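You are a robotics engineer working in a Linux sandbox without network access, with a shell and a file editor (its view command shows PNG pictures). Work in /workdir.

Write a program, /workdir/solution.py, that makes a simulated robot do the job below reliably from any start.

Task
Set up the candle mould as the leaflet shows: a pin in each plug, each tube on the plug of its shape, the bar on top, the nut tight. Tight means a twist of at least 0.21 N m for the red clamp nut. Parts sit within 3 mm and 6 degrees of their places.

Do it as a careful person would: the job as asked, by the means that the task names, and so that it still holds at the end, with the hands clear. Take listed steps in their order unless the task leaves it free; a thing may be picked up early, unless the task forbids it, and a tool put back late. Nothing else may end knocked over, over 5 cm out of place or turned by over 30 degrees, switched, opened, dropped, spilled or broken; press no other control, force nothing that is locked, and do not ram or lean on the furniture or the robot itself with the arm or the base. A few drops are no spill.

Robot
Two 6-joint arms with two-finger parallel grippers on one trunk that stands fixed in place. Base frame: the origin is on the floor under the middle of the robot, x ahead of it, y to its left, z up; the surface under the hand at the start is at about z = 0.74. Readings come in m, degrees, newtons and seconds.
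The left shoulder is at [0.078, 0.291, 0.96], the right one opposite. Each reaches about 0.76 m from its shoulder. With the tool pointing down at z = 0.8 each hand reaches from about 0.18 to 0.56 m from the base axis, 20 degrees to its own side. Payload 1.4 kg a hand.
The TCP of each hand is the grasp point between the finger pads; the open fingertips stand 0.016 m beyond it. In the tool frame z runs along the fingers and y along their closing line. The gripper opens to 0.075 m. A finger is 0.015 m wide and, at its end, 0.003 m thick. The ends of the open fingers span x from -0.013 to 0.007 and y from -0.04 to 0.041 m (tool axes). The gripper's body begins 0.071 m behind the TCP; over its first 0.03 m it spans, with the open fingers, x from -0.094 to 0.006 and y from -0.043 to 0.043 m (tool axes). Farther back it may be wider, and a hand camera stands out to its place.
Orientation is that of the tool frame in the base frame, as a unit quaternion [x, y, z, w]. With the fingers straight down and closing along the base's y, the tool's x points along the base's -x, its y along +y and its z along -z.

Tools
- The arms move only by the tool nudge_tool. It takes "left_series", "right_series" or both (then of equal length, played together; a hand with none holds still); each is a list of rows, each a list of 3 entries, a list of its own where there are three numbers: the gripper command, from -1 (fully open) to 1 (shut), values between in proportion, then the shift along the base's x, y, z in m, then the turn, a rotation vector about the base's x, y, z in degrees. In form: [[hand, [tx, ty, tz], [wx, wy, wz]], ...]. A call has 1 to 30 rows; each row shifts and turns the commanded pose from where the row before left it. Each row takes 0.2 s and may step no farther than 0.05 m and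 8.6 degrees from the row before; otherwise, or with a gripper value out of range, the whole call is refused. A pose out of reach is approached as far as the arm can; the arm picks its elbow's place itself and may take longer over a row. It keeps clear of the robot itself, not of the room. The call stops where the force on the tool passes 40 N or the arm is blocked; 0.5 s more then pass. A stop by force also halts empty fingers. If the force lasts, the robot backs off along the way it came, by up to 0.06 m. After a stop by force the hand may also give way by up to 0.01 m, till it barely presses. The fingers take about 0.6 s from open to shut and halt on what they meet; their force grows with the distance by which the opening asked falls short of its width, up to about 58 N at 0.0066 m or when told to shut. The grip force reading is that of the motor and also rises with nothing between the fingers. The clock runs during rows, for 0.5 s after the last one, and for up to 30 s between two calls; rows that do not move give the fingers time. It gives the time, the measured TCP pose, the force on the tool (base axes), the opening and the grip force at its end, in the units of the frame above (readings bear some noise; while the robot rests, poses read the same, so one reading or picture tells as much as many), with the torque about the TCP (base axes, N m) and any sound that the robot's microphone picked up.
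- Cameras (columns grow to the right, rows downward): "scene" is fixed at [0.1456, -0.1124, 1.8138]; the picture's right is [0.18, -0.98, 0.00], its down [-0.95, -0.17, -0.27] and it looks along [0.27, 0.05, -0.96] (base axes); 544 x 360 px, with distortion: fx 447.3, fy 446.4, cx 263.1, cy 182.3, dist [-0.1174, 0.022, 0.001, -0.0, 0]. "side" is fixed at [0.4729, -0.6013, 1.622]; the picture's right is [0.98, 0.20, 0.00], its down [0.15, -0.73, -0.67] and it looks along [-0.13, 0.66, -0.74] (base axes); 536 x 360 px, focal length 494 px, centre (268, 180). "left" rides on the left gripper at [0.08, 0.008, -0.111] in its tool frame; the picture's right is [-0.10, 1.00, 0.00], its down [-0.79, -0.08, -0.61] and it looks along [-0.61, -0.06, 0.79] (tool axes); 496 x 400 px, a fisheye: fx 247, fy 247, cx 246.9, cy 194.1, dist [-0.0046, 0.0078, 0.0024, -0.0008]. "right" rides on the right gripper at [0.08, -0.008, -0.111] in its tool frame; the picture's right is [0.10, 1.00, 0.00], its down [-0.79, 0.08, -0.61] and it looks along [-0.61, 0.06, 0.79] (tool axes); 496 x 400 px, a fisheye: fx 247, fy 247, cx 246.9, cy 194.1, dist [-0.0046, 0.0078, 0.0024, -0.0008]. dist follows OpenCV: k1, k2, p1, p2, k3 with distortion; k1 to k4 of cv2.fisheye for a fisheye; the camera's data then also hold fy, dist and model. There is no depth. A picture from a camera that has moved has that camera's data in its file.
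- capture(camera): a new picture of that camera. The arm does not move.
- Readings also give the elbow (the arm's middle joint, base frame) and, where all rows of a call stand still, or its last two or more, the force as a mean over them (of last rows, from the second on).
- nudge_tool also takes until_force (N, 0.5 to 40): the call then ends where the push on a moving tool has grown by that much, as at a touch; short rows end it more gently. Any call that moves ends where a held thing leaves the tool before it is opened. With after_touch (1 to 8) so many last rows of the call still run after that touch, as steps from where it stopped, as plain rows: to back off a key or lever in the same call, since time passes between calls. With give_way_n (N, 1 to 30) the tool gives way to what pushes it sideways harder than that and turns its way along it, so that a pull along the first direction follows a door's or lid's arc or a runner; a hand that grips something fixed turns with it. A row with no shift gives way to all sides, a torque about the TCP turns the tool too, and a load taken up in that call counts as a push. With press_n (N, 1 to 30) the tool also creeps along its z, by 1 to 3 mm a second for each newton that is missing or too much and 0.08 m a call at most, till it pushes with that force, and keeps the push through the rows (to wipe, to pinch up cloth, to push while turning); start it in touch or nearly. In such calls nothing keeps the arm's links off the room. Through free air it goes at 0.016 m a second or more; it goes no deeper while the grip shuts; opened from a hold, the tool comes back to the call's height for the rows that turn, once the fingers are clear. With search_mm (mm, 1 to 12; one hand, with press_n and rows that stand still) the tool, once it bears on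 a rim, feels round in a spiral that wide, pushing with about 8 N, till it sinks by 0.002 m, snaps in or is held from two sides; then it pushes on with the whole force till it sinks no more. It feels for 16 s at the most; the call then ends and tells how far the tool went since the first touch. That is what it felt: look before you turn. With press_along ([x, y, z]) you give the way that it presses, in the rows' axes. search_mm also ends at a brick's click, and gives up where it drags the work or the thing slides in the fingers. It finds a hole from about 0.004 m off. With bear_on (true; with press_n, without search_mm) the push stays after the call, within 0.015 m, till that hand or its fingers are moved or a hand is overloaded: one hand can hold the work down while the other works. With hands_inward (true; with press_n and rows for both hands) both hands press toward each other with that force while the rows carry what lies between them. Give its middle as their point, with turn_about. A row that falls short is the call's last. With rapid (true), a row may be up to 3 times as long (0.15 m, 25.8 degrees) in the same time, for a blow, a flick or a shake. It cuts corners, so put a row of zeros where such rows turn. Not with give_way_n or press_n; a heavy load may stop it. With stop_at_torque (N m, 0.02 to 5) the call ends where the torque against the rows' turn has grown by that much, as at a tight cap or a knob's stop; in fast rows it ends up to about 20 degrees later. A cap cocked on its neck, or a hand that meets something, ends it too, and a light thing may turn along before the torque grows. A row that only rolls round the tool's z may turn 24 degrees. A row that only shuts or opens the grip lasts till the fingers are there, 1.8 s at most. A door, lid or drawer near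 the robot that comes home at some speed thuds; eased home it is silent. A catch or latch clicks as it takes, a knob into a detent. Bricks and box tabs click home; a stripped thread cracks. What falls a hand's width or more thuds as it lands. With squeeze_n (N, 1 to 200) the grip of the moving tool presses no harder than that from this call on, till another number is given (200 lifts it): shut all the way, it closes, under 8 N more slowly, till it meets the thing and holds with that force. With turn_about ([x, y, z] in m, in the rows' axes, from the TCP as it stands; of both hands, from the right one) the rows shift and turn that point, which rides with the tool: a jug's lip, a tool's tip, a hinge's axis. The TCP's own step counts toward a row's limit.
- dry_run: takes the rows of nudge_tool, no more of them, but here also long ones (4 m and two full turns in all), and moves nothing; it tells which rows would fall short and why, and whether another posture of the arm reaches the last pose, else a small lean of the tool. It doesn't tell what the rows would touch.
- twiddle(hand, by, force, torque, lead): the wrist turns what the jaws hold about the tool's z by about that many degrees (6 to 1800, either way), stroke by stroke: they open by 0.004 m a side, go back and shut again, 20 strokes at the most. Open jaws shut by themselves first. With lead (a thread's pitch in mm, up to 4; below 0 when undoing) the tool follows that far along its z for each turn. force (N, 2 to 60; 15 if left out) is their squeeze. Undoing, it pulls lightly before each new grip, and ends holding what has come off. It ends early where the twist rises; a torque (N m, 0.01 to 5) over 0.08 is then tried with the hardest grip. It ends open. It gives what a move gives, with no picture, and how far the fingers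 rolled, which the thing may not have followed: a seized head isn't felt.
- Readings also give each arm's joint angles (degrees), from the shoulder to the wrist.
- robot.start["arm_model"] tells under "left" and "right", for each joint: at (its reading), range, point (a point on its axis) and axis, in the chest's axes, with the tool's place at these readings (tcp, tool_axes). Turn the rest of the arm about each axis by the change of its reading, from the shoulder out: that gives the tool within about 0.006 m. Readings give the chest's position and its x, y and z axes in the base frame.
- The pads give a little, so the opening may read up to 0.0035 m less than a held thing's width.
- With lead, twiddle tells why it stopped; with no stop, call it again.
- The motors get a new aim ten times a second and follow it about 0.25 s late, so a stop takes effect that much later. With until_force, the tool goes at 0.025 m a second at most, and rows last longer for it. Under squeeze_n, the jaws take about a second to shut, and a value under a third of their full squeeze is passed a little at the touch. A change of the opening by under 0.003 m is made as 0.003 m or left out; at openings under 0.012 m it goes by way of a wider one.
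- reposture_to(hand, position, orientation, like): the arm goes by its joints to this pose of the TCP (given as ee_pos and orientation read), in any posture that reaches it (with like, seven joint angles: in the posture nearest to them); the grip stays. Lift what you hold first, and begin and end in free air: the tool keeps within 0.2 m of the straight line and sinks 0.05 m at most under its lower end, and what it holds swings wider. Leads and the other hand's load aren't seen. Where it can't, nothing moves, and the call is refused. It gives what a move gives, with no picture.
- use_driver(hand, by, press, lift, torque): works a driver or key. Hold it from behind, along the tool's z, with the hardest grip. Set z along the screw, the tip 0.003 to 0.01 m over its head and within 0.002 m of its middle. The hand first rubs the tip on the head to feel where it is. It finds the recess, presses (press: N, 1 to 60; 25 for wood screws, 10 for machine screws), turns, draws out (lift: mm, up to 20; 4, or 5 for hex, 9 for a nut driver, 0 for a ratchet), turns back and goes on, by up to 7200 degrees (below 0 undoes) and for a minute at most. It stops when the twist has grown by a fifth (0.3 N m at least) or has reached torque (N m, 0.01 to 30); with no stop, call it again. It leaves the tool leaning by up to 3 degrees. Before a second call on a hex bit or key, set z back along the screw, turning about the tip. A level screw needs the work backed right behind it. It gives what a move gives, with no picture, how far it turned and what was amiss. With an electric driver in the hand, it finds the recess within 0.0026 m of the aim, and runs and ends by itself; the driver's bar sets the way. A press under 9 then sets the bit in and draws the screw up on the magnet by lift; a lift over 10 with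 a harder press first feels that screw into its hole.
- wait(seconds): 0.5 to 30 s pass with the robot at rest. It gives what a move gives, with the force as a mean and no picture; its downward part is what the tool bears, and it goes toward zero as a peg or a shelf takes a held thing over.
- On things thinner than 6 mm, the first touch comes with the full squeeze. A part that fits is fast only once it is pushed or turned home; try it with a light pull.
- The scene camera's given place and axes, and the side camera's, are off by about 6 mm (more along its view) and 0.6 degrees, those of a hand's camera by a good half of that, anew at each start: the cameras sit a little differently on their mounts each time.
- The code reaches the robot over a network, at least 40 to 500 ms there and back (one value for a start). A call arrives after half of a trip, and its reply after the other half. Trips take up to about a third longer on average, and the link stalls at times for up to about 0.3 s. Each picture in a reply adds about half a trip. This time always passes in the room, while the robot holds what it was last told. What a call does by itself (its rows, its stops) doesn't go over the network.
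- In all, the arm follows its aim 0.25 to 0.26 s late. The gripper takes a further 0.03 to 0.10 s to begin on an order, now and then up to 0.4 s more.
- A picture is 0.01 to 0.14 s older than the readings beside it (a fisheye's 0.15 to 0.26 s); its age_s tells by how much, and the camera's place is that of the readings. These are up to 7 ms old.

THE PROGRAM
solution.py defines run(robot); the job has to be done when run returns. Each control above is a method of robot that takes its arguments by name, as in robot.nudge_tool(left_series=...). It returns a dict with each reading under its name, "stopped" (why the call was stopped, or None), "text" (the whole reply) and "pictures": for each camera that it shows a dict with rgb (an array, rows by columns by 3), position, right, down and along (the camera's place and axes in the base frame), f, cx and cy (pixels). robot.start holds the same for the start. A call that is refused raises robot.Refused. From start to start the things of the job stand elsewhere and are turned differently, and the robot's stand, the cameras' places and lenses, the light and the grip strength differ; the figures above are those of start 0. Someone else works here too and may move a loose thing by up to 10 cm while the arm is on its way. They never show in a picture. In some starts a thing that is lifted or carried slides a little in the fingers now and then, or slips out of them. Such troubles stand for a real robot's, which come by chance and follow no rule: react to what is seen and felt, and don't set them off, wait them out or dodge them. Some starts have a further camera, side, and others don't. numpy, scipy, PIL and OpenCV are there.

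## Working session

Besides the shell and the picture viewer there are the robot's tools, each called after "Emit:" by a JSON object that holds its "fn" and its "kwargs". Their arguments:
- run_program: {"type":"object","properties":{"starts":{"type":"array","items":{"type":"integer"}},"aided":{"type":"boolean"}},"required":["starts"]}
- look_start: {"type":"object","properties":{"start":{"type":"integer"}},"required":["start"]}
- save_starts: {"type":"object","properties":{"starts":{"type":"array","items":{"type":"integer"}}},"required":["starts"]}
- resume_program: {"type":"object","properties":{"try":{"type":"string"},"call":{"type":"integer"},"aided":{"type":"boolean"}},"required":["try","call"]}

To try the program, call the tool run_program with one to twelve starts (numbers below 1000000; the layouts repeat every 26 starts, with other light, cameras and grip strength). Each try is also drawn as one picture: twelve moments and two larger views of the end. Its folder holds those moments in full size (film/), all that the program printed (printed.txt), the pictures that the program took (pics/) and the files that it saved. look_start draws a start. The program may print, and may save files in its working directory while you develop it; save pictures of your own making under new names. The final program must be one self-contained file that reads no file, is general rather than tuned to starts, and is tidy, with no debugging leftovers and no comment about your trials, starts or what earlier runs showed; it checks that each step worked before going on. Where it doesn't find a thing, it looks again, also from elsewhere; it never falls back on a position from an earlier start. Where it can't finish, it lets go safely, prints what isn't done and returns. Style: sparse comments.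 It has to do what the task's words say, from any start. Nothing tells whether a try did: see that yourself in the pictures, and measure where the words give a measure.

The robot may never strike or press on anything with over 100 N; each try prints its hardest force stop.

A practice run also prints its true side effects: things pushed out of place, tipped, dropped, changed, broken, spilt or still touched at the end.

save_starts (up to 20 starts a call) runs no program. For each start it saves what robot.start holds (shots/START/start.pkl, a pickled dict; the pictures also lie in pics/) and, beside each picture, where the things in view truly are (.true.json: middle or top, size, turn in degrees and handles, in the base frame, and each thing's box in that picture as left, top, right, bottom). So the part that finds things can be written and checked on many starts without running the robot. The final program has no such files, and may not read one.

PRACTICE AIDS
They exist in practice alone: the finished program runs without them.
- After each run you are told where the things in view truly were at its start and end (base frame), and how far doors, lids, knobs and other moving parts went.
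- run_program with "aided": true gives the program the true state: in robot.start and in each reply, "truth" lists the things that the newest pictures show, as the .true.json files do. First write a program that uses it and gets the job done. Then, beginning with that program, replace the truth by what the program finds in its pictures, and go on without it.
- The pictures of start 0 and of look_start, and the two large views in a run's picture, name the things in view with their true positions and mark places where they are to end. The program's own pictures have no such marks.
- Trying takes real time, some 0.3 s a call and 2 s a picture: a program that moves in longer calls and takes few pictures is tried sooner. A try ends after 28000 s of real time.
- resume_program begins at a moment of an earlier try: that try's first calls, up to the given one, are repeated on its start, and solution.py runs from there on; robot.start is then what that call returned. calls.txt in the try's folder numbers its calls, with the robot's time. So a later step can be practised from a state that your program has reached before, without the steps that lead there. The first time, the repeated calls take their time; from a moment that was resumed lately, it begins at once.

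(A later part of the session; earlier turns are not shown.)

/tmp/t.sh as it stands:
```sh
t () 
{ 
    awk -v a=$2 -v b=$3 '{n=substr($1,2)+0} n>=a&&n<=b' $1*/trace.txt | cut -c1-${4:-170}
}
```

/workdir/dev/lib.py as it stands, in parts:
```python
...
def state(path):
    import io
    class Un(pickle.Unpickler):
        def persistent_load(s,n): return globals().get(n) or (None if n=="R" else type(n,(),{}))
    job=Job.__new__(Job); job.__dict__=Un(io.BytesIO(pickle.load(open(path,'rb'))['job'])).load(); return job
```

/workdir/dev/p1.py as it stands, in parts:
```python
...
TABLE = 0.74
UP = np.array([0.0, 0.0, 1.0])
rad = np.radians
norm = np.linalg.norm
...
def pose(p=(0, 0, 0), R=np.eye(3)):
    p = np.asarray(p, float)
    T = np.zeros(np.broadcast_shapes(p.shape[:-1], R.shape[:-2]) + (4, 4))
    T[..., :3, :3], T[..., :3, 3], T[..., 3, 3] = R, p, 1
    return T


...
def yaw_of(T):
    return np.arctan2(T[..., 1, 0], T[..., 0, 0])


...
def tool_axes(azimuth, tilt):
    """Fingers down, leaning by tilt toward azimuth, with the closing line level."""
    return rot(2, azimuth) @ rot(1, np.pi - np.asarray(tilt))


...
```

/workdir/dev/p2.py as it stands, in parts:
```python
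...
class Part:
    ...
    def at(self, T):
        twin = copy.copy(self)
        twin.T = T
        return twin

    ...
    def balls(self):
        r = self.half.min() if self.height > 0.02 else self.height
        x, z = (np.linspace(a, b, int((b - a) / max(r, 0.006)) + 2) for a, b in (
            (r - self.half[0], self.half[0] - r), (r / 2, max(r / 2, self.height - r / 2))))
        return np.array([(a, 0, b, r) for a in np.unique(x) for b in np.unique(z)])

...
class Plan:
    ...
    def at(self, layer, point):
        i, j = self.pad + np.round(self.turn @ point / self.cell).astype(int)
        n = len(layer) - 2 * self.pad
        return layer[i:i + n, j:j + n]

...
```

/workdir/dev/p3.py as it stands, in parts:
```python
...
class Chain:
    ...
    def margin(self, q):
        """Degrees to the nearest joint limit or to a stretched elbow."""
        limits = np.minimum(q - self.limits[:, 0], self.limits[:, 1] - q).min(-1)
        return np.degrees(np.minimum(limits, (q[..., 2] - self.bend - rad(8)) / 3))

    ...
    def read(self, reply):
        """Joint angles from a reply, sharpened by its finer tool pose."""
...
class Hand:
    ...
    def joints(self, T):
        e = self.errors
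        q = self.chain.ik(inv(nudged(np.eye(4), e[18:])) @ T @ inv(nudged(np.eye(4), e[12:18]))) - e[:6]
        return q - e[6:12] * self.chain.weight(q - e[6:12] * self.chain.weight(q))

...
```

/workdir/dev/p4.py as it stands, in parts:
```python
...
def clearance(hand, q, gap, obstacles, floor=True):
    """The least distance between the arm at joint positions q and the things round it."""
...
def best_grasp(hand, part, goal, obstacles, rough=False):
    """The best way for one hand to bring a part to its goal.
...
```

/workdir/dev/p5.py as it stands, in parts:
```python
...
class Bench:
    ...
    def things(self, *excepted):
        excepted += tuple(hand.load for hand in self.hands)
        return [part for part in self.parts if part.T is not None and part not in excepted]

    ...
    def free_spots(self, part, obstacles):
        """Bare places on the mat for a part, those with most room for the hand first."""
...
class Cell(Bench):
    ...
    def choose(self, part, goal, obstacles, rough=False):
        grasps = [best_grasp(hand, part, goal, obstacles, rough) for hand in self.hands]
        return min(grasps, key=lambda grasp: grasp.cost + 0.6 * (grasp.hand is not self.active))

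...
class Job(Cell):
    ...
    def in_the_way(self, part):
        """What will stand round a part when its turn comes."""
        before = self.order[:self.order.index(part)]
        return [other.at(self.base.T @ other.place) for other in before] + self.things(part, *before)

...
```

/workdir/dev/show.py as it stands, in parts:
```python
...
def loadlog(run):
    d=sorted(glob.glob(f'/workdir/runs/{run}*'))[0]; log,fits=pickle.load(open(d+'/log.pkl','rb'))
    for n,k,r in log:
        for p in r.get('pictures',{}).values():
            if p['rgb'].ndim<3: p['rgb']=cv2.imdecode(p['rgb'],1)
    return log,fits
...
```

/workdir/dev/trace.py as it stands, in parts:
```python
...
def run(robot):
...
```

```bash
cd /workdir/runs; . /tmp/t.sh; grep -n "==== step" 020_start1/trace.txt | cut -c1-60 | tr '\n' ';'; echo; t 020_start1 238 315 170 | grep -v "^\S* \S*    line" | grep -v "fit " | head -70; t 020_start0 244 330 170 | grep -E "check|push|turn" | head -40
```

```text
1:[0 0s] ==== step 0 prepare [];76:[33 87s] ==== step 1 set_pin ['pin'];116:[57 134s] ==== step 2 set_pin ['pin'];157:[81 179s] ==== step 3 set_pin ['pin'];199:[105 222s] ==== step 4 set_pin ['pin'];240:[129 264s] ==== step 5 set_tube ['square tube'];283:[152 314s] ==== step 6 set_tube ['oval tube'];331:[183 384s] ==== step 7 set_tube ['round tube'];376:[211 442s] ==== step 8 set_tube ['hexagonal tube'];432:[244 512s] ==== step 9 set_bar ['bar'];477:[275 586s] ==== step 10 start_nut ['nut'];574:[335 697s] ==== step 11 tighten ['nut'];
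[238 502s]  push to -5.0 [-0.1  2.   2.5  0.4  0.1 -0.1] F [1.1, -0.9, 3.9]
[239 504s]  push to -5.0 [ 0.2  1.7  1.9  0.5  0.1 -0.1] F [-0.9, 1.5, 5.0]
[240 506s]  push to -5.0 [ 0.1  1.9  1.1  0.4  0.1 -0.1] F [-1.9, 1.2, 4.6]
[242 509s]   gap 50.0 -> 49.5 force 0.0
[244 512s] left (array([0. , 0. , 0.2]), 60.0, 0)
[244 512s] ==== step 9 set_bar ['bar']
[247 522s]   travel left [ 1.2 -0.  -1.6 -0.3  0.2  0.1]
[248 524s]   gap 34.0 -> 35.0 force 0.1
[250 533s]   travel right [-0.7 -1.1 -0.  -0.1  0.5 -0.2]
[254 538s] grasp bar cost 3.0 right tilt 10 pinch [0.  0.  8.5] 
[257 543s]   gap 0.0 -> 17.3 force 58.8
[260 548s]  check [ 17.6 123.6 -41.2   0.1  -1.   11.3] gap 17.3 hold [-0.7  0.2 -1.1  0.  -0.4 -0. ] err [5.6 1.6 0.6] (12.0, 0)
[261 551s]   travel right [ 1.5  0.2 -0.2  0.  -0.4  0.2]
[262 551s]  check [-1.8 20.8 44.7 -0.5  0.1  0.6] gap 17.3 hold [-0.7  0.  -1.3 -0.  -0.3  0. ] err [ 0.2 -0.2 -1.5] (3.0, 1)
[265 556s]  check [-0.7 24.6 29.4  0.2  0.3  0.3] gap 17.3 hold [-0.6  0.1 -1.3 -0.  -0.3  0.1] err [ 0.4  0.6 -0.8] (3.0, 1)
[267 562s]  push to 13.0 [ 1.7 -0.1 18.1 -0.1 -0.4  0.1] F [4.4, 2.3, 3.9]
[268 568s]  turn at 18.1 True [ 3.8  1.1 18.7  0.4 -0.6 -0.2] F [4.1, -0.2, 1.6] Tz -0.04
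[269 575s]  turn at 18.7 True [-2.5  2.1 10.5  0.9  1.1 -0.4] F [5.4, 4.8, 0.1] Tz -0.04
[270 578s]  push to 6.0 [-0.2 -0.1  5.9  0.1 -0.1 -0. ] F [5.1, 3.1, -1.3]
[271 580s]  push to -5.0 [-0.8  0.1  0.2 -0.3  0.5 -0.1] F [0.2, 0.8, 2.2]
[273 582s]   gap 25.0 -> 25.3 force 0.0
[275 586s] left (array([-1. ,  0. ,  0.2]), 0.0, 0)
[275 586s] ==== step 10 start_nut ['nut']
[277 588s]   gap 48.0 -> 48.3 force 0.0
[278 593s]   travel right [-0.6  0.2 -0.3 -0.   0.2  0.1]
[281 595s] grasp nut cost 2.9 right tilt 15 pinch [0.  0.  9.8] 
[283 600s]   gap 0.0 -> 30.7 force 27.3
[286 604s]  check [-192.2  157.4  -51.    -0.2   -0.1 -105.2] gap 30.7 hold [-2.4 -0.  -1.  -0.  -0.5  0. ] err [-0.1  1.5  0.3] (22.0, 0)
[287 611s]   travel right [ 1.1 -1.  -0.5 -0.  -0.3 -0.3]
[288 611s]  check [-1.4 -1.2 39.  -1.   0.5 -0.4] gap 30.7 hold [-2.2 -0.  -1.   0.  -0.  -0. ] err [-1.3 -0.1  0.3] (127.0, 1)
[290 614s]  check [-0.1  1.4 20.7  0.3  0.2 -0.1] gap 30.7 hold [-2.2 -0.1 -1.1  0.  -0.1 -0. ] err [-1.  -0.6  1. ] (127.0, 1)
[293 620s]  push to 3.0 [ 1.3 -1.  11.4 -0.7 -0.4  0.3] F [3.9, 1.4, 7.3]
[296 624s]  check [-1.8 -1.2 22.1 -0.2  0.2  0.1] gap 30.7 hold [-2.2 -0.  -1.   0.   0.1 -0. ] err [-0.7 -0.1  0.4] (128.0, 0)
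[301 634s]  push to 3.0 [-0.3  2.1 12.3  0.3 -0.   0.1] F [-0.3, 0.1, 4.6]
[303 637s]  check [-0.5  0.9 24.8  0.3 -0.3 -0. ] gap 30.7 hold [-2.2 -0.1 -1.   0.1 -0.1 -0. ] err [-0.5 -0.2  1.1] (127.0, 1)
[306 643s]  push to 3.0 [ 2.4 -0.1 11.9 -0.2 -0.2 -0. ] F [3.9, 1.5, 5.3]
[309 647s]  check [ 3.1 -0.3 24.7 -0.4 -0.2  0.1] gap 30.7 hold [-2.2 -0.1 -1.1  0.1 -0.1 -0. ] err [-1.  -0.2  1. ] (128.0, 0)
[312 654s]  push to 3.0 [-1.  -1.1 11.6 -0.4 -0.4 -0.1] F [3.6, 2.3, 6.4]
[315 658s]  check [-1.3 -0.6 20.4  0.1 -0.  -0.2] gap 30.7 hold [-2.3 -0.  -1.  -0.1 -0.1  0. ] err [-0.3  0.4  0.7] (127.0, 0)
[259 605s]  check [-12.2 149.3 -42.8   0.4   1.6  -7.7] gap 17.4 hold [ 0.7 -0.1 -1.1  0.1 -1.7  0. ] err [ 1.9  0.3 -1. ] (173.0, 0)
[261 610s]  check [-1.1 22.9 46.5 -0.6 -0.  -0. ] gap 17.4 hold [ 0.6 -0.1 -0.9  0.  -1.5 -0.1] err [-0.1  1.  -0.7] (183.0, 1)
[264 616s]  check [ 1.6 24.4 31.9 -0.1 -0.1  0.3] gap 17.4 hold [ 0.6 -0.  -0.9  0.  -1.5 -0.1] err [ 0.6  0.4 -0.3] (183.0, 2)
[266 622s]  push to 13.0 [-0.5 -0.4 19.2 -0.2  0.2  0.2] F [5.1, -3.1, 5.0]
[267 629s]  turn at 19.2 True [ 2.3  2.1 19.3  0.7 -0.3 -0.1] F [-4.2, 0.2, 0.4] Tz -0.04
[268 636s]  turn at 19.3 True [-1.1  1.7 18.2 -0.1  0.4 -0.6] F [-5.3, 3.7, -0.5] Tz -0.05
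[269 643s]  turn at 18.2 True [ 4.4  1.9 18.1  0.1 -1.4 -0.3] F [-4.6, -0.9, 1.0] Tz -0.04
[270 650s]  turn at 18.1 True [-3.2  1.  17.9 -0.4  1.3 -0.6] F [-5.6, 5.0, 1.0] Tz -0.05
[273 655s]  check [-0.1 21.2 31.1  0.1  0.3  0.1] gap 17.4 hold [ 0.6 -0.  -1.   0.  -1.9 -0. ] err [-0.   1.2 -0.1] (183.0, 1)
[275 661s]  push to 13.0 [ 0.  -1.  18.7 -0.4  0.1  0.1] F [3.0, -2.5, 5.0]
[276 668s]  turn at 18.7 True [ 2.3  0.8 19.4  0.6 -0.3 -0.1] F [-2.1, -0.7, 2.3] Tz -0.07
[277 675s]  turn at 19.4 True [-1.2  0.3 18.1  0.   0.3 -0.5] F [-0.7, 0.6, 3.4] Tz -0.04
[278 682s]  turn at 18.1 True [ 4.3  1.1 18.2  0.5 -1.5 -0.3] F [-5.1, -0.3, 1.2] Tz -0.05
[279 689s]  turn at 18.2 True [-2.4  0.8 18.1 -0.4  0.9 -0.5] F [-4.8, 3.0, 2.3] Tz -0.02
[282 694s]  check [ 0.8 24.1 30.1  0.1  0.2 -0.3] gap 17.4 hold [ 0.4 -0.  -0.8  0.  -2.2 -0. ] err [ 0.8  1.1 -0.1] (182.0, 1)
[284 700s]  push to 13.0 [ 2.   1.1 20.8  0.  -0.1  0. ] F [-1.7, -0.8, 4.4]
[285 707s]  turn at 20.8 True [10.3  4.6 21.7  1.  -1.8 -0. ] F [-5.5, 2.2, 0.8] Tz -0.07
[286 714s]  turn at 21.7 True [-0.6  3.5 19.9 -0.3  1.9 -0.5] F [-5.0, 3.0, 0.2] Tz -0.02
[287 721s]  turn at 19.9 True [11.6  6.6 21.2  1.  -2.2  0.1] F [-5.4, 2.1, 1.2] Tz -0.05
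[288 728s]  turn at 21.2 True [-5.2  4.8 19.9 -0.7  3.3 -0.7] F [-5.3, 2.6, 2.0] Tz -0.06
[291 733s]  check [ 0.8 22.  31.2  0.1 -0.2  0.1] gap 17.4 hold [ 0.4 -0.  -0.7  0.  -2.2 -0. ] err [0.8 1.  0. ] (183.0, 1)
[293 740s]  push to 13.0 [-1.3 -0.4 18.8 -0.3  0.1 -0. ] F [2.2, -0.9, 4.5]
[294 746s]  turn at 18.8 True [ 2.4  1.9 19.1  0.7 -0.4 -0. ] F [-5.9, 1.4, 1.8] Tz -0.08
[295 753s]  turn at 19.1 True [-1.7  1.1 18.  -0.1  0.5 -0.2] F [-5.3, 3.9, 1.2] Tz -0.04
[296 760s]  turn at 18.0 True [ 3.3  1.9 18.8  0.2 -0.6 -0.4] F [-3.7, 0.3, 2.5] Tz -0.08
[297 767s]  turn at 18.8 True [-2.2  1.  17.9 -0.1  0.6 -0.4] F [-5.6, 4.4, 1.0] Tz -0.03
[300 772s]  check [-0.1 22.7 30.6  0.3  0.8  0. ] gap 17.4 hold [ 0.6 -0.  -0.9  0.  -3.2 -0. ] err [-0.1  0.6  0.4] (183.0, 1)
[302 778s]  push to 13.0 [-0.2  1.7 21.  -0.2 -0.  -0.1] F [3.7, -3.3, 4.9]
[303 786s]  turn at 21.0 True [ 2.4  2.  17.6  0.4 -1.  -0.2] F [-5.3, -0.1, -0.2] Tz -0.08
[304 792s]  turn at 17.6 True [-2.4  1.2 17.1 -0.6  0.6 -0.4] F [-3.5, 2.9, 2.4] Tz 0.0
[305 799s]  turn at 17.1 True [ 3.5  1.5 17.   0.1 -1.5 -0.5] F [-4.6, -0.6, 1.0] Tz -0.05
[306 806s]  turn at 17.0 True [-3.9  1.2 16.8 -0.2  1.  -0.4] F [-6.2, 5.2, 1.0] Tz -0.02
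[309 811s]  check [ 1.6 20.9 32.2  0.6 -1.   0.4] gap 17.4 hold [ 0.4 -0.1 -0.8  0.  -2.4  0. ] err [ 0.6 -1.1  0. ] (183.0, 2)
[311 817s]  push to 13.0 [ 0.6 -1.8 18.3  0.1 -0.2 -0.1] F [4.3, -3.7, 4.8]
[312 824s]  turn at 18.3 True [ 2.9  0.4 17.4  0.4 -0.9 -0.2] F [-5.8, 0.0, 0.3] Tz -0.06
[313 831s]  turn at 17.4 True [-2.1 -0.5 17.4 -0.2  0.6 -0.3] F [-3.1, 2.2, 2.2] Tz -0.04
[314 838s]  turn at 17.4 True [ 4.   0.1 17.1  0.1 -1.5 -0.6] F [-4.0, -0.9, 1.9] Tz -0.08
[315 845s]  turn at 17.1 True [-3.  -0.3 17.4 -0.3  0.9 -0.3] F [-6.2, 4.0, 1.6] Tz -0.04
[318 850s]  check [ 0.3 25.3 30.2 -0.4 -0.3 -0.4] gap 17.4 hold [ 0.5 -0.1 -0.9  0.  -2.2  0. ] err [ 0.3  1.3 -0. ] (182.0, 2)
[320 856s]  push to 13.0 [ 0.4 -0.3 18.  -0.2 -0.2 -0.1] F [4.3, -3.5, 2.1]
```

```bash
cd /workdir/runs; . /tmp/t.sh; tail -32 020_start2/trace.txt | cut -c1-190 | head -24; echo; grep -E "^\S+ \S+ (!|====|grasp)" 020_start4/trace.txt | cut -c1-200
```

```text
[166 359s]    line False [ 4.1  0.3  6.5 -0.2 -1.  -0.1]
[166 359s] ! trouble the square tube slipped out of the fingers
[167 360s]   gap 0.0 -> 0.0 force 0.0
[167 360s] ! xception, another exception occurred: |  | Traceback (most recent call last): |   File "solution.py", line 1802, in run |     job.recover() |     ~~~~~~~~~~~^^ |   File "solutio
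[167 360s] Traceback (most recent call last):
  File "solution.py", line 1799, in run
    try: f(*a); break
         ~^^^^
  File "solution.py", line 1604, in set_tube
    grasp = self.fetch(tube)
  File "solution.py", line 1534, in fetch
    self.pick(part, self.base.T @ part.place)
    ~~~~~~~~~^^^^^^^^^^^^^^^^^^^^^^^^^^^^^^^^
  File "solution.py", line 1426, in pick
    self.check(grasp, base=False)
    ~~~~~~~~~~^^^^^^^^^^^^^^^^^^^
  File "solution.py", line 1729, in g
    r=f(s,*a,**k)
  File "solution.py", line 1436, in check
    raise Trouble('the %s slipped out of the fingers' % hand.load.name)
<run_path>.Trouble: the square tube slipped out of the fingers

During handling of the above exception, another exception occurred:


[0 0s] ==== step 0 prepare []
[31 86s] ==== step 1 set_pin ['pin']
[39 109s] ! trouble the nut is not where it was
[51 139s] grasp pin cost 1.7 left tilt 45 pinch [ 0.  0. 55.] 
[72 182s] ==== step 2 set_pin ['pin']
[83 208s] grasp bar cost 3.8 left tilt 10 pinch [0.  0.  8.5] rough
[100 247s] ! staged
[108 268s] grasp pin cost 1.7 left tilt 40 pinch [ 0.  0. 55.] 
[137 325s] ==== step 3 set_pin ['pin']
[146 345s] grasp bar cost 2.8 left tilt 5 pinch [0. 0. 8.] rough
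[162 374s] ! staged
[170 396s] grasp pin cost 1.5 left tilt 35 pinch [ 0.  0. 55.] 
[187 429s] ==== step 4 set_pin ['pin']
[196 450s] grasp pin cost 1.2 right tilt 30 pinch [ 0.  0. 55.] 
[217 491s] ==== step 5 set_tube ['square tube']
[221 501s] ! trouble there is no grasp for the square tube
[223 501s] ! trouble there is no grasp for the square tube
[225 501s] ! trouble there is no grasp for the square tube
[225 501s] ! .approach(part, goal, rough) |   File "solution.py", line 1729, in g |     r=f(s,*a,**k) |   File "solution.py", line 1398, in approach |     raise Trouble('there is no grasp for the %s' 
```

```bash
cd /workdir/runs; . /tmp/t.sh; t 020_start2 150 166 190 | head -40; t 020_start4 33 44 190; cd ../dev; python3 show.py 020_start2 157 160 163 168 -z 1.3 -n 2
```

```text
[151 330s]   gap 14.0 -> 13.8 force 0.2
[152 334s]    line True [-0.8  0.5 -0.5  0.2  0.3 -0.1]
[153 334s]     fit base q 0.62 sup 98 sur 3 [-0.3  0.7 -0.9  0.2  0.2  0.1]
[153 334s]     fit pin q 0.90 sup 29 sur 1 [ 0.7 -0.3  0.5  0.6  0.7 -0.2]
[153 334s] left (array([-1. ,  1. ,  0.2]), 29.0, 2)
[153 334s] ==== step 5 set_tube ['square tube']
[154 334s]     fit pin block q 0.91 sup 80 sur 1 [-0.1  2.6 -0.3 -0.   0.1 -0.2]
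[154 334s]     fit bar q 0.91 sup 102 sur 0 [ 0.  -0.  -0.1 -0.1 -0.  -0. ]
[154 334s]     fit nut q 0.79 sup 39 sur 1 [-1.1  2.5 -0.1  0.  -0.   0.2]
[154 334s]     fit round tube q 0.41 sup 22 sur 1 [-0.8 -2.9 -0.2  0.1 -0.   0.2]
[154 334s]     fit round tube q 0.40 sup 22 sur 1 [-2.   1.8  0.  -0.  -0.   0.2]
[154 334s]     fit round tube q 0.12 sup 9 sur 1 [-2.6 -2.1 -0.2  0.  -0.  -0.1]
[154 334s]     fit oval tube q 0.78 sup 70 sur 0 [-0.  -0.1 -0.1  0.2 -0.1 -0.2]
[155 337s]   gap 58.0 -> 57.5 force 0.0
[156 341s]   travel left [-2.8  0.5 -6.4 -0.   0.8  0.2]
[157 341s]     fit square tube q 0.59 sup 51 sur 4 [-0.1  2.1 -1.3  0.2 -0.4  0.5]
[158 343s]    line True [-1.6  0.1 -2.2 -0.1  0.6  0.1]
[159 343s]     fit square tube q 0.64 sup 56 sur 3 [-0.2 -0.2 -1.3  0.3 -0.3  0. ]
[159 343s] grasp square tube cost 2.7 left tilt 30 pinch [ 0.  0. 45.] 
[160 346s]    line True [-0.6 -0.9 -2.  -0.1  0.4 -0. ]
[161 348s]    line True [ 0.   1.  -1.7  0.2  0.2  0. ]
[162 350s]    line True [-0.8  0.7 -2.   0.   0.2  0. ]
[163 352s]    line True [ 0.4 -0.8  2.4 -0.1  0.1  0. ]
[164 354s]   gap 0.0 -> 41.5 force 27.7
[165 357s]    line True [ 0.6  0.7 -0.4 -0.  -0.1  0.1]
[166 359s] STOP stopped in row 7 (left hand): the held thing left the tool; the commanded pose is now the measured one
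[166 359s]    line False [ 4.1  0.3  6.5 -0.2 -1.  -0.1]
[166 359s] ! trouble the square tube slipped out of the fingers
[33 96s]   travel right [-0.5 -1.1 -0.5 -0.2  0.4 -0.3]
[36 100s]   gap 48.0 -> 48.0 force 0.0
[38 109s]   travel right [-0.8  2.7 -2.4  0.2  0.2  0.5]
[39 109s]     fit bar q 0.58 sup 65 sur 0 [ 0.5 -1.3 -0.3 -0.1  0.1 -0.1]
[39 109s]     fit nut q 0.59 sup 10 sur 2 [ 1.4 -3.6 -0.2  0.   0.  -0.1]
[39 109s] ! trouble the nut is not where it was
[40 115s]    line True [-13.8  -4.1   7.5   0.5  -1.1   0.3]
[41 115s]     fit pin block q 0.71 sup 62 sur 0 [ 0.1  0.1 -0.3  0.1 -0.1 -0. ]
[41 115s]     fit bar q 0.93 sup 104 sur 0 [-0.5  1.3  0.  -0.  -0.   0.1]
[41 115s]     fit round tube q 0.72 sup 65 sur 0 [-0.   0.   0.1  0.  -0.   0.2]
[41 115s]     fit square tube q 0.82 sup 78 sur 0 [ 0.   0.  -0.   0.1 -0.1  0.1]
[41 115s]     fit oval tube q 0.81 sup 73 sur 0 [-0.2  0.1 -0.   0.  -0.  -1.6]
[41 115s]     fit hexagonal tube q 0.64 sup 50 sur 1 [-0.  -0.1  0.   0.2 -0.1 -1. ]
[43 123s]   travel right [-0.8  0.3 -1.1  0.2  0.4 -0.2]
```

View /tmp/a.png

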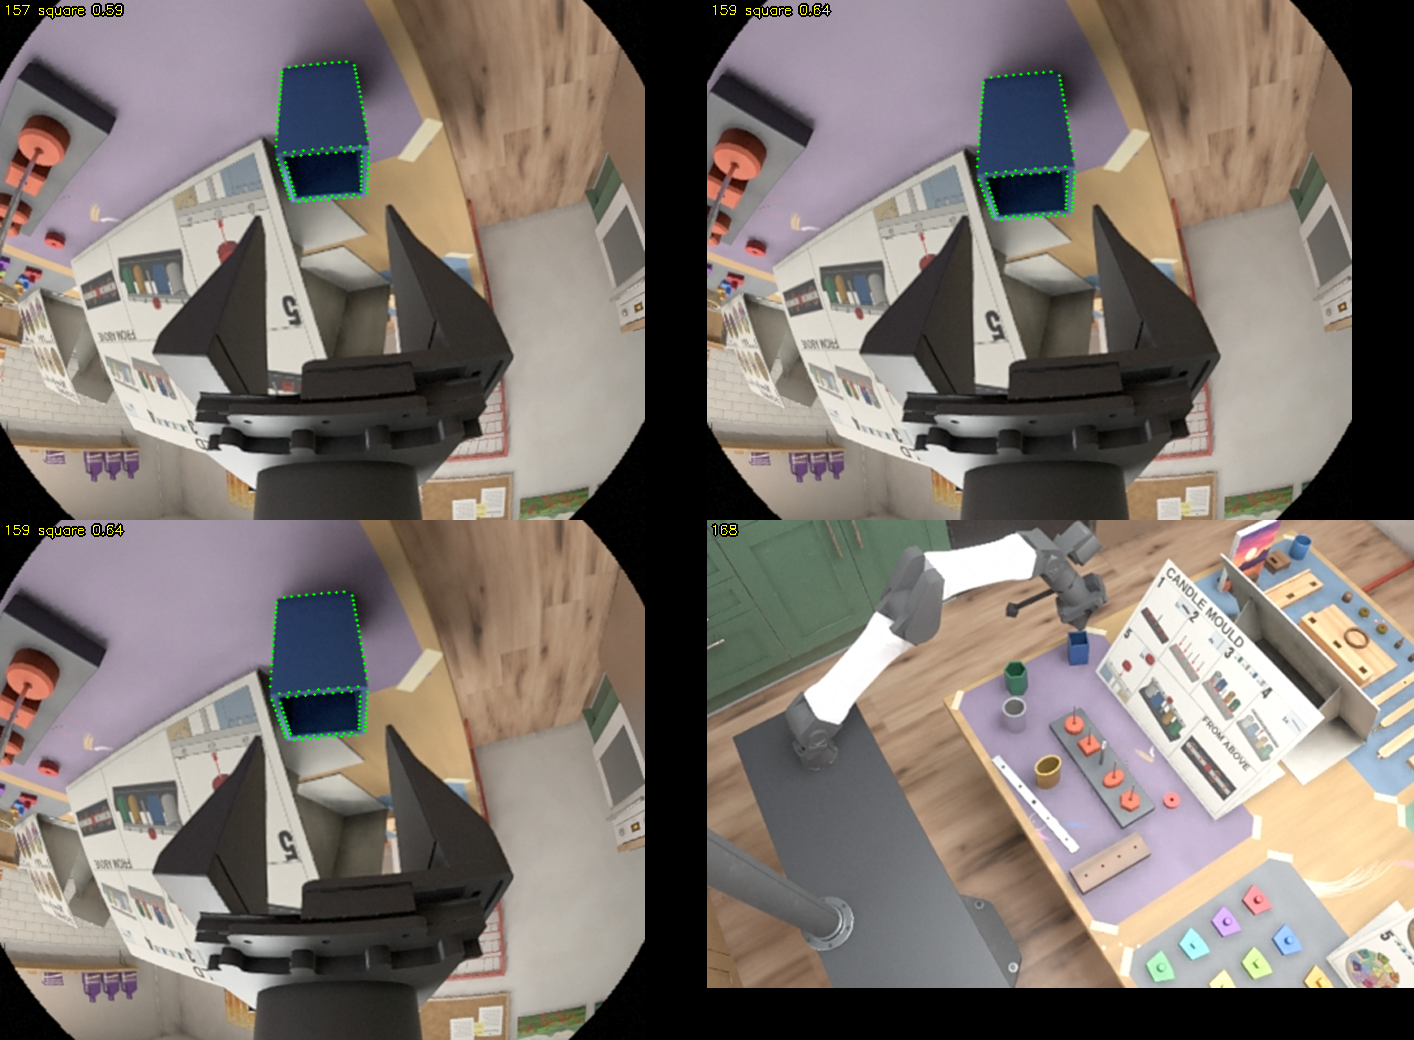

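```bash
cd /workdir/runs; . /tmp/t.sh; for s in 3 10 13; do grep -B6 -m1 "not where" 020_start$s/trace.txt | cut -c1-150; done; cd ../dev; python3 show.py 020_start4 39 41 218 -z 1.2; cp /tmp/a.png /tmp/b.png; n3=$(grep -m1 "not where" ../runs/020_start3/trace.txt | sed 's/\[\([0-9]*\).*/\1/'); n10=$(grep -m1 "not where" ../runs/020_start10/trace.txt | sed 's/\[\([0-9]*\).*/\1/'); n13=$(grep -m1 "not where" ../runs/020_start13/trace.txt | sed 's/\[\([0-9]*\).*/\1/'); python3 - <<E
from show import *
import subprocess
ims=[cv2.imread('/tmp/b.png')]
row=[]
for r,n in (('020_start3',$n3),('020_start10',$n10),('020_start13',$n13)):
    subprocess.run(['python3','show.py',r,str(n),'-z','1.2','-n','1']); row.append(cv2.imread('/tmp/a.png'))
row=np.hstack(row); W=max(row.shape[1],ims[0].shape[1])
cv2.imwrite('/tmp/a.png',np.vstack([cv2.copyMakeBorder(i,0,0,0,W-i.shape[1],0) for i in (ims[0],row)]))
E
```

```text
[102 212s]     fit square tube q 0.68 sup 64 sur 1 [-0.1  0.1 -0.1 -0.1 -0.2  0.4]
[102 212s]     fit hexagonal tube q 0.78 sup 61 sur 0 [-0.  -0.   0.   0.1 -0.   0.1]
[103 216s]   gap 20.0 -> 19.5 force 0.0
[104 219s]   travel right [ 0.2 -0.8 -2.7 -0.2  0.4 -0. ]
[105 219s]     fit pin block q 0.71 sup 27 sur 4 [-0.6 -1.7 -1.8 -0.   0.1  1.1]
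[105 219s]     fit pin block q 0.24 sup 19 sur 2 [ 3.3 -0.4 -0.5 -0.1  0.   0.7]
[105 219s] ! trouble the pin block is not where it was
[133 313s]     fit oval tube q 0.67 sup 52 sur 0 [-0.6  0.4 -0.1  0.  -0.   0.9]
[135 323s]   travel left [-0.8 -0.7 -3.2 -0.3  0.5 -0.2]
[136 324s]   gap 20.0 -> 19.7 force 0.0
[137 330s]   travel right [-0.4 -0.1 -0.5 -0.1  0.1 -0. ]
[138 330s]     fit pin block q 0.44 sup 19 sur 4 [-0.3 -3.3 -0.3  0.   0.   6. ]
[138 330s]     fit pin block q 0.09 sup 8 sur 1 [ 0.2  1.1  0.1 -0.   0.   3.3]
[138 330s] ! trouble the pin block is not where it was
[127 261s]     fit oval tube q 0.74 sup 64 sur 1 [-0.  -0.   0.   0.1  0.2  0. ]
[127 261s]     fit hexagonal tube q 0.72 sup 56 sur 0 [ 0.1  0.1 -0.   0.1  0.   0.3]
[128 264s]   gap 20.0 -> 19.8 force 0.2
[129 268s]   travel right [-0.2 -1.4 -1.9 -0.1  0.4 -0.1]
[130 268s]     fit pin block q 0.35 sup 19 sur 4 [-0.4  3.1 -1.6 -0.2  0.  -0.4]
[130 268s]     fit pin block q 0.82 sup 24 sur 8 [ 1.1 -1.2 -2.5 -0.2  0.2  2.5]
[130 268s] ! trouble the pin block is not where it was
```

View /tmp/a.png

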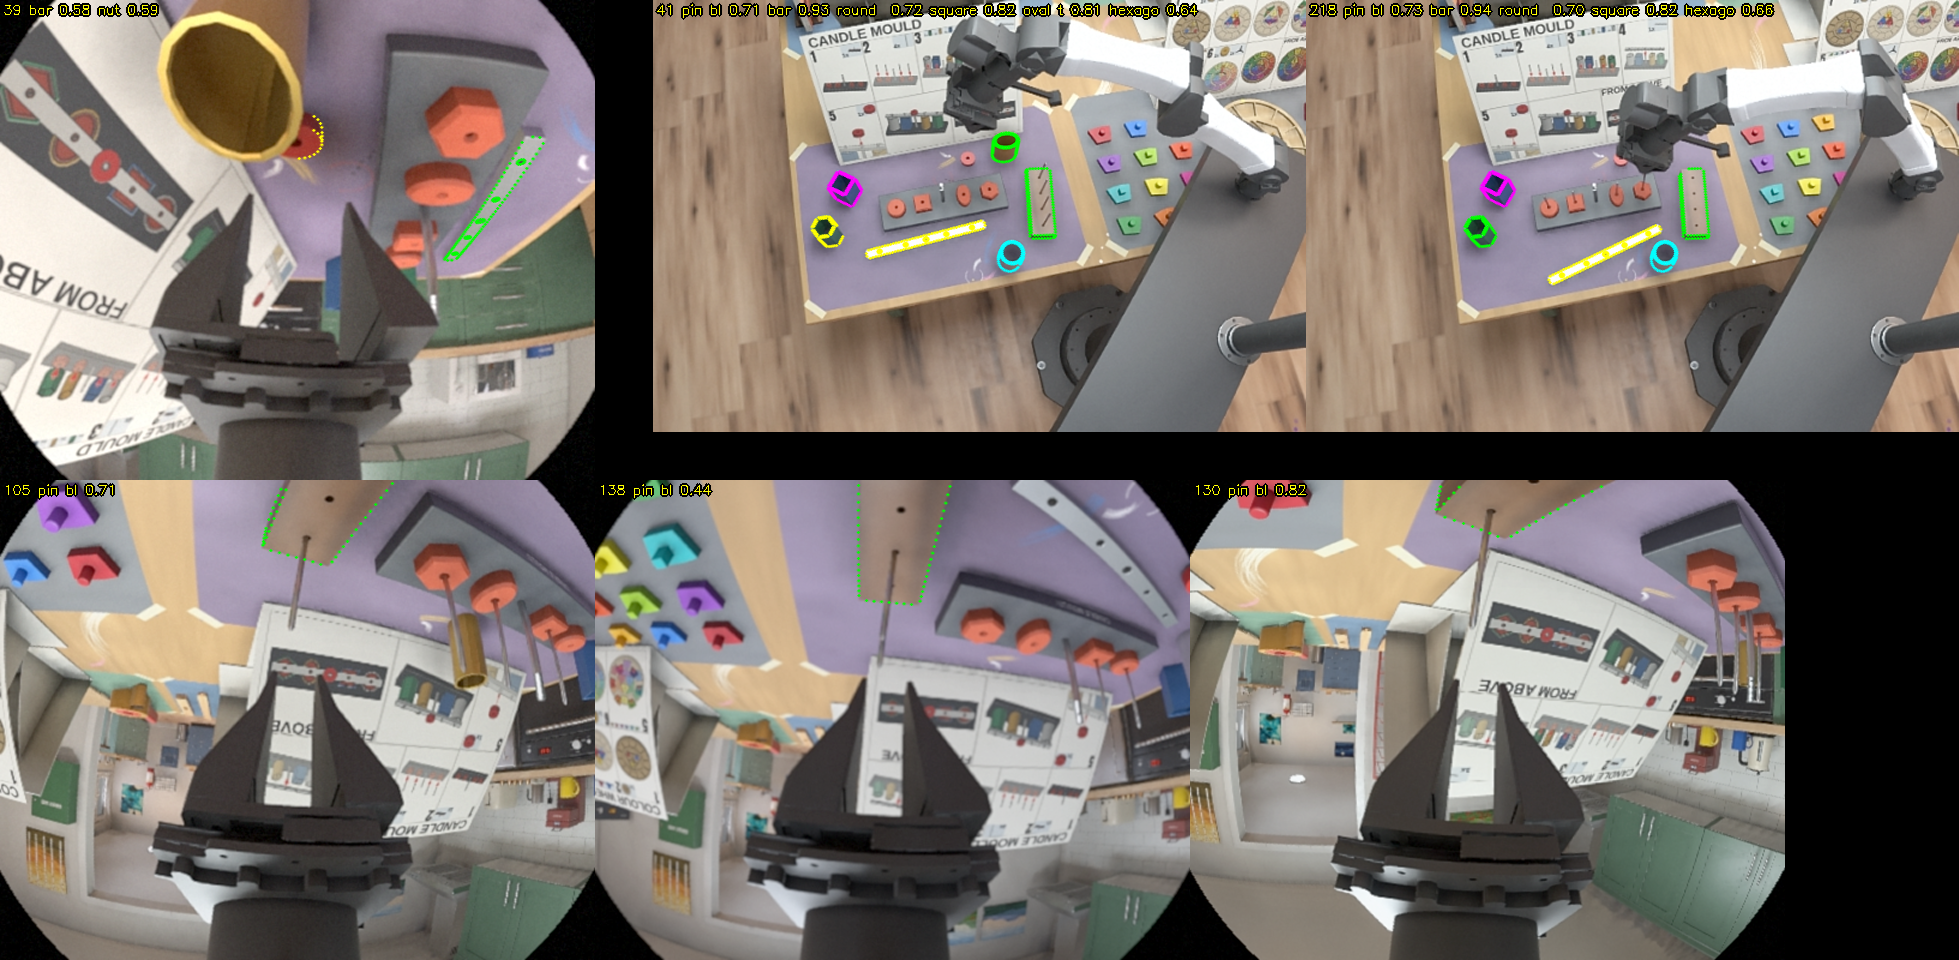

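```bash
cd /workdir/dev; cat > /tmp/q.py <<'E'
from show import *
j=state('../runs/020_start4/state5.pkl')
log,_=loadlog('020_start4')
class R:
    def capture(s,camera): return log[220][2] if log[220][0]=='capture' else log[218][2]
j.robot=R()
print([ (p.name,p.T[:2,3].round(3),round(np.degrees(yaw_of(p.T)))) for p in j.parts])
for h in j.hands:
    print(h.side,h.chain.root,np.degrees(h.errors[:6]),np.degrees(h.chain.limits).T, h.chain.links,h.chain.tip)
for part in j.tubes:
    obs=j.in_the_way(part)
    print(part.name,[round(best_grasp(h,part,j.base.T@part.place,obs).cost,1) for h in j.hands],norm(part.T[:2,3]-j.hands[0].chain.root[:2]))
    if part.name.startswith(('sq','hex')):
        for spot in j.free_spots(part,obs):
            g=j.choose(part,spot,j.things(part),True)
            print('   ',spot[:2,3],j.choose(part.at(spot),j.base.T@part.place,obs).cost,g.cost,np.degrees(np.arccos(-g.G[2,2])))
h=j.hands[0]; p=j.tubes[1]
for tilt in range(45,80,5):
    az=np.arctan2(*(p.T[:2,3]-h.chain.root[:2])[::-1])
    for hh,pt in ((.059,(-.003,0,.011)),):
        T=pose(p.T[:3,3]+UP*hh,tool_axes(az,rad(tilt)))@pose(-np.array(pt)); q=h.joints(T)
        P,r=h.balls(q,.06)
        print(tilt,np.degrees(q),h.chain.margin(q),clearance(h,q[None],.06,j.things(p)),(P[:,2]-r).min()-TABLE)
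E
python3 -c "exec(open('/tmp/q.py').read())"
```

```text
Traceback (most recent call last):
  File "<string>", line 1, in <module>
    exec(open('/tmp/q.py').read())
    ~~~~^^^^^^^^^^^^^^^^^^^^^^^^^^
  File "<string>", line 7, in <module>
TypeError: 'NoneType' object is not subscriptable
```

```bash
cd /workdir/dev; sed -i 's/for p in j.parts\])/for p in j.parts if p.T is not None])/' /tmp/q.py; python3 -c "exec(open('/tmp/q.py').read())"
```

```text
[('base', array([0.582, 0.059]), 45), ('leaflet', array([ 0.676, -0.034]), 45), ('pin block', array([ 0.407, -0.051]), 125), ('bar', array([0.503, 0.145]), -120), ('pin', array([ 0.51 , -0.011]), 135), ('pin', array([0.55 , 0.029]), 150), ('pin', array([0.614, 0.09 ]), 150), ('pin', array([0.653, 0.129]), 150), ('round tube', array([0.398, 0.092]), 0), ('square tube', array([0.769, 0.157]), 7), ('oval tube', array([ 0.537, -0.113]), 130), ('hexagonal tube', array([0.742, 0.252]), 11)]
left [0.06 0.3  0.96] [-0.349 -0.841 -0.001 -1.344 -1.253 -1.26 ] [[-173.  -88.    2.  -88.  -88. -118.]
 [ 148.  118.  175.   88.   88.  118.]] (np.float64(0.019997249810911517), np.float64(0.26403723222303316), np.float64(0.2522353068069575), np.float64(0.07400688716859674)) [ 0.044 -0.     0.166]
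right [ 0.06 -0.3   0.96] [-0.199 -0.394 -0.317 -1.547 -0.894  0.926] [[-148.  -88.    2.  -88.  -88. -118.]
 [ 173.  118.  175.   88.   88.  118.]] (np.float64(0.020032473636573195), np.float64(0.2639729152773064), np.float64(0.25224317631999477), np.float64(0.07398289056379681)) [ 0.044 -0.     0.166]
round tube [np.float64(6.0), np.float64(inf)] 0.3971404489129194
square tube [np.float64(inf), np.float64(inf)] 0.7228729915936073
    [ 0.442 -0.167] 4.134483175068639 inf 19.999999999999993
    [0.643 0.313] 4.39741271690049 inf 19.999999999999993
    [0.643 0.256] 4.320057393586714 inf 19.999999999999993
    [0.557 0.144] 4.061560504741273 inf 19.999999999999993
    [0.6   0.214] 4.150264046119034 inf 19.999999999999993
    [0.7   0.312] 5.39930175895059 inf 19.999999999999993
    [0.685 0.214] 4.865214334247106 inf 19.999999999999993
    [0.77  0.156] inf inf 19.999999999999993
oval tube [np.float64(inf), np.float64(2.9)] 0.6302911966115247
hexagonal tube [np.float64(4.4), np.float64(inf)] 0.6830204302606463
    [ 0.442 -0.167] 2.1274485316824316 4.156641352861685 54.99999999999999
    [0.643 0.313] 2.643564886002174 4.114490312139486 54.99999999999999
    [0.685 0.27 ] 2.9719168527463005 4.177902695316881 54.99999999999999
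    [0.629 0.242] 2.7063286295454305 4.109916245360548 54.99999999999999
    [0.557 0.144] 2.663358187425861 4.073184435331969 54.99999999999999
    [0.742 0.27 ] 4.599084046610181 4.513111178616946 54.99999999999999
    [0.6   0.186] 2.7568267257666377 4.091990757292649 54.99999999999999
    [0.685 0.214] 3.683070584190655 4.198844099466082 54.99999999999999
45 [-12.249  85.264  13.184  37.716   0.295   0.328] -2.8538439007855967 [0.002] 0.04523577180962901
50 [-12.278  86.524  13.174  31.426   0.192   0.395] -2.8571730068356165 [0.002] 0.04555959324229231
55 [-12.306  88.039  13.165  24.883   0.095   0.473] -2.8601823039408734 [0.007] 0.03338985656986504
60 [-12.333  84.639  23.75   12.67    0.005   0.561] 0.6680846039711794 [0.01] 0.020256143499254087
65 [-12.358  78.081  41.357  -3.376  -0.077   0.66 ] 6.537044708231201 [-0.003] 0.006728943963836831
70 [-12.382  76.084  50.092 -15.108  -0.148   0.769] 9.448843356093995 [-0.017] -0.006606145713252798
75 [-12.403  75.843  55.626 -25.391  -0.209   0.885] 11.29337775457996 [-0.03] -0.019647656570796146
```

```bash
cd /workdir/runs; . /tmp/t.sh; grep -E "check|fit pin q|trouble|====|push" 020_start18/trace.txt | cut -c1-170 | head -50; grep -h -E "check" 020_start*/trace.txt | grep -E "gap [23]\.[0-9]" | sed 's/.*hold/hold/' | cut -c1-100 | awk 'NR%3==0' | head -50
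```

```text
[0 0s] ==== step 0 prepare []
[32 80s] ==== step 1 set_pin ['pin']
[47 117s]  check [ 341.3 -268.2   41.4    0.6    0.1    8.8] gap 59.1 hold [-3.6 -0.   0.  -0.2  0.1  0.1] err [ 0.  -0.9 -2.6] (-65.0, 0)
[50 126s]  check [-2.1 -2.9 43.3 -0.6  0.4 -0. ] gap 59.1 hold [-3.6  0.1  0.1 -0.1  0.1  0.1] err [-1.2 -0.9  2.3] (-74.0, 1)
[52 131s]  push to -6.0 [-3.3 -6.   1.7 -1.6  0.9 -0. ] F [0.0, 0.1, 3.1]
[59 145s]     fit pin q 0.45 sup 14 sur 5 [-0.7 -1.2  0.1 -1.4  1.1 -0. ]
[61 147s]     fit pin q 0.52 sup 17 sur 4 [-0.7 -1.1 -0.1 -1.5  0.6 -0. ]
[67 158s]     fit pin q 0.57 sup 11 sur 1 [ 1.1 -0.5  0.6 -0.3 -0.7  0. ]
[67 158s]     fit pin q 0.56 sup 17 sur 5 [  8.3  -5.2  -6.1  -8.1 -14.3   1. ]
[67 158s]  check [-331.8   39.3   28.5  -15.4    5.7  -28.9] gap 2.7 hold [  8.7  -0.4   3.3  -0.4 -16.5  -0.3] err [ 0.4  4.6 -8.5] (-30.0, 2)
[69 165s]     fit pin q 0.88 sup 21 sur 2 [ 1.1 -0.1  0.3 -0.5 -0.5 -0.1]
[69 165s]  check [ 1.  -1.5 53.1 -1.6  0.7 -0.1] gap 2.7 hold [  8.   -0.    3.3   0.  -17.   -0.4] err [ 0.5  5.7 -9.1] (-1.0, 17)
[71 168s]  check [-0.1  1.5 25.9  0.1 -0.   0. ] gap 2.7 hold [  8.   -0.    3.3   0.  -17.   -0.4] err [-0.1  6.4 -8.3] (-1.0, 18)
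[76 178s]  push to 7.0 [-0.4  0.9  5.5  0.3  0.  -0.1] F [-1.0, -0.2, 1.2]
[77 180s]  push to 2.0 [-0.7  1.1  4.7  0.3  0.  -0.1] F [1.9, -0.1, 4.8]
[78 182s]  push to -5.0 [ 0.6  0.5  4.8  0.1 -0.   0. ] F [4.2, 0.0, 4.5]
[79 185s]  push to -5.0 [-0.   0.4  4.1 -0.1 -0.   0.2] F [-0.8, 0.4, 6.3]
[80 187s]  push to -5.0 [-0.8 -0.2  4.2 -0.2  0.   0.1] F [-0.1, -0.1, 7.5]
[80 187s] ! trouble the pin does not go home
[84 195s]     fit pin q 0.88 sup 21 sur 2 [ 0.9 -0.1  0.2 -0.5 -0.3 -0.1]
[84 195s]  check [-1.5 -0.5 45.3  0.1 -0.  -0.4] gap 2.7 hold [  8.2  -0.1   3.3   0.  -16.8  -0.4] err [ 0.5  6.4 -9. ] (-1.0, 15)
[86 197s]  check [ 0.8  1.4 23.9  0.3  0.2  0.1] gap 2.7 hold [  8.2  -0.1   3.3   0.  -16.8  -0.4] err [-0.1  6.  -9.4] (-1.0, 16)
[88 202s]  push to 7.0 [-0.1  1.6  6.9  0.2  0.   0.1] F [0.0, -0.5, 2.1]
[89 204s]  push to 2.0 [-0.2  1.4  5.7  0.2  0.   0.1] F [0.7, 0.5, 4.0]
[90 206s]  push to -5.0 [ 0.1  0.8  5.5 -0.2 -0.1  0. ] F [3.4, 0.7, 3.5]
[91 209s]  push to -5.0 [ 0.   0.4  5.3 -0.2 -0.1  0. ] F [-1.9, -0.1, 5.8]
[92 211s]  push to -5.0 [ 0.6 -0.2  5.4 -0.3 -0.1 -0.1] F [-0.9, 0.9, 6.2]
[92 211s] ! trouble the pin does not go home
[96 219s]     fit pin q 0.88 sup 21 sur 2 [ 0.9 -0.1  0.3 -0.5 -0.3 -0.1]
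[96 219s]  check [-0.  -1.3 46.4 -0.3 -0.2 -0.2] gap 2.7 hold [  8.2  -0.    3.4   0.  -16.9  -0.4] err [  0.9   5.8 -10. ] (-1.0, 12)
[98 221s]  check [-0.6  0.9 26.  -0.1  0.  -0.1] gap 2.7 hold [  8.2  -0.    3.4   0.  -16.9  -0.4] err [ 0.4  5.8 -9.4] (-1.0, 12)
[103 231s]  push to 7.0 [ 0.7  0.5  6.3 -0.1 -0.1 -0.1] F [-0.3, -1.4, 1.5]
[104 233s]  push to 2.0 [ 0.4  0.1  5.5 -0.1 -0.  -0.1] F [-2.3, -0.3, 2.7]
[105 236s]  push to -5.0 [-0.3 -0.2  5.5 -0.1  0.   0.2] F [2.3, -0.5, 3.8]
[106 238s]  push to -5.0 [ 0.3 -0.8  4.9 -0.3 -0.   0.2] F [-1.8, 0.6, 5.9]
[107 241s]  push to -5.0 [ 0.2 -1.6  5.  -0.5 -0.   0.1] F [-0.2, 0.0, 7.6]
[107 241s] ! trouble the pin does not go home
hold [ 0.5  0.2  0.1 -0.   0.   0. ] err [ 0.5 -0.6 -1.6] (47.0, 0)
hold [ 2.   0.3  2.8  0.  -3.4  0. ] err [-0.1  0.2 -4.8] (30.0, 4)
hold [-0.  -0.  -0.5  0.1 -0.8 -0. ] err [ 0.   0.5 -2.2] (60.0, 3)
hold [-0.1  0.   0.2  0.1  0.5 -0. ] err [ 0.6  1.6 -1. ] (59.0, 3)
hold [ 0.2 -0.1 -0.2 -0.2  0.   0.1] err [-1.4  1.8  0.5] (45.0, 2)
hold [ 0.1 -0.   0.5 -0.1  0.4  0.1] err [0.3 0.2 0.4] (15.0, 0)
hold [-0.5 -0.2 -0.3 -0.1  0.4  0.1] err [-0.6  0.8  0.8] (14.0, 1)
hold [-0.1  0.   0.5 -0.1  0.4  0. ] err [ 0.8 -1.3 -0.8] (0.0, 1)
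hold [-0.9 -0.   0.4  0.  -0.3 -0.1] err [-0.3 -1.9 -2.3] (60.0, 2)
hold [-0.2  0.1 -0.3  0.1 -0.2 -0.1] err [-0.   0.4 -1.9] (30.0, 3)
hold [-2.9  0.  -0.5 -0.1 -0.7  0.1] err [ 0.1  0.4 -1.8] (15.0, 2)
hold [-0.8  0.1 -0.2 -0.1  0.4  0.1] err [ 0.4 -1.4 -0.9] (15.0, 1)
hold [-0.7  0.1 -0.3 -0.1  0.2  0.1] err [ 0.5 -1.4 -0.9] (0.0, 0)
hold [  8.   -0.    3.3   0.  -17.   -0.4] err [ 0.5  5.7 -9.1] (-1.0, 17)
hold [  8.2  -0.1   3.3   0.  -16.8  -0.4] err [-0.1  6.  -9.4] (-1.0, 16)
hold [-0.3 -0.1 -0.2  0.1  0.1 -0.1] err [-0.1 -0.7 -0.6] (0.0, 3)
hold [-0.6 -0.1  0.4 -0.1 -0.2  0.1] err [-1.4  0.5  2.8] (-2.0, 3)
hold [ 1.  -0.  -0.  -0.1 -0.3  0.1] err [ 0.2  1.8 -0.1] (-2.0, 3)
hold [ 0.5  0.   1.4 -0.   0.3  0.1] err [-0.   2.7  2.6] (-2.0, 3)
hold [ 0.8 -0.1  0.5 -0.   0.8  0. ] err [-0.3  0.4 -1.2] (-6.0, 3)
hold [ 1.3 -0.3  0.   0.1  1.5 -0. ] err [-0.4  0.7 -2. ] (-6.0, 3)
hold [ 1.  -0.3  0.4  0.1  1.2 -0. ] err [-1.2  2.8 -2. ] (-5.0, 2)
hold [ 0.5  0.   0.3 -0.1  0.1  0.1] err [-1.1 -1.   0.9] (-10.0, 3)
hold [ 2.2 -0.   0.4 -0.2  1.4  0.2] err [-0.5  1.3  0.3] (-10.0, 3)
hold [ 0.6 -0.   0.  -0.1  0.1  0.1] err [-0.8  1.  -0.4] (15.0, 2)
hold [-0.6  0.  -0.5 -0.  -0.2 -0. ] err [-0.4  0.3 -1. ] (15.0, 2)
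hold [ 1.3 -0.  -0.8  0.   0.2 -0. ] err [ 1.9 -0.1  0.6] (0.0, 2)
```

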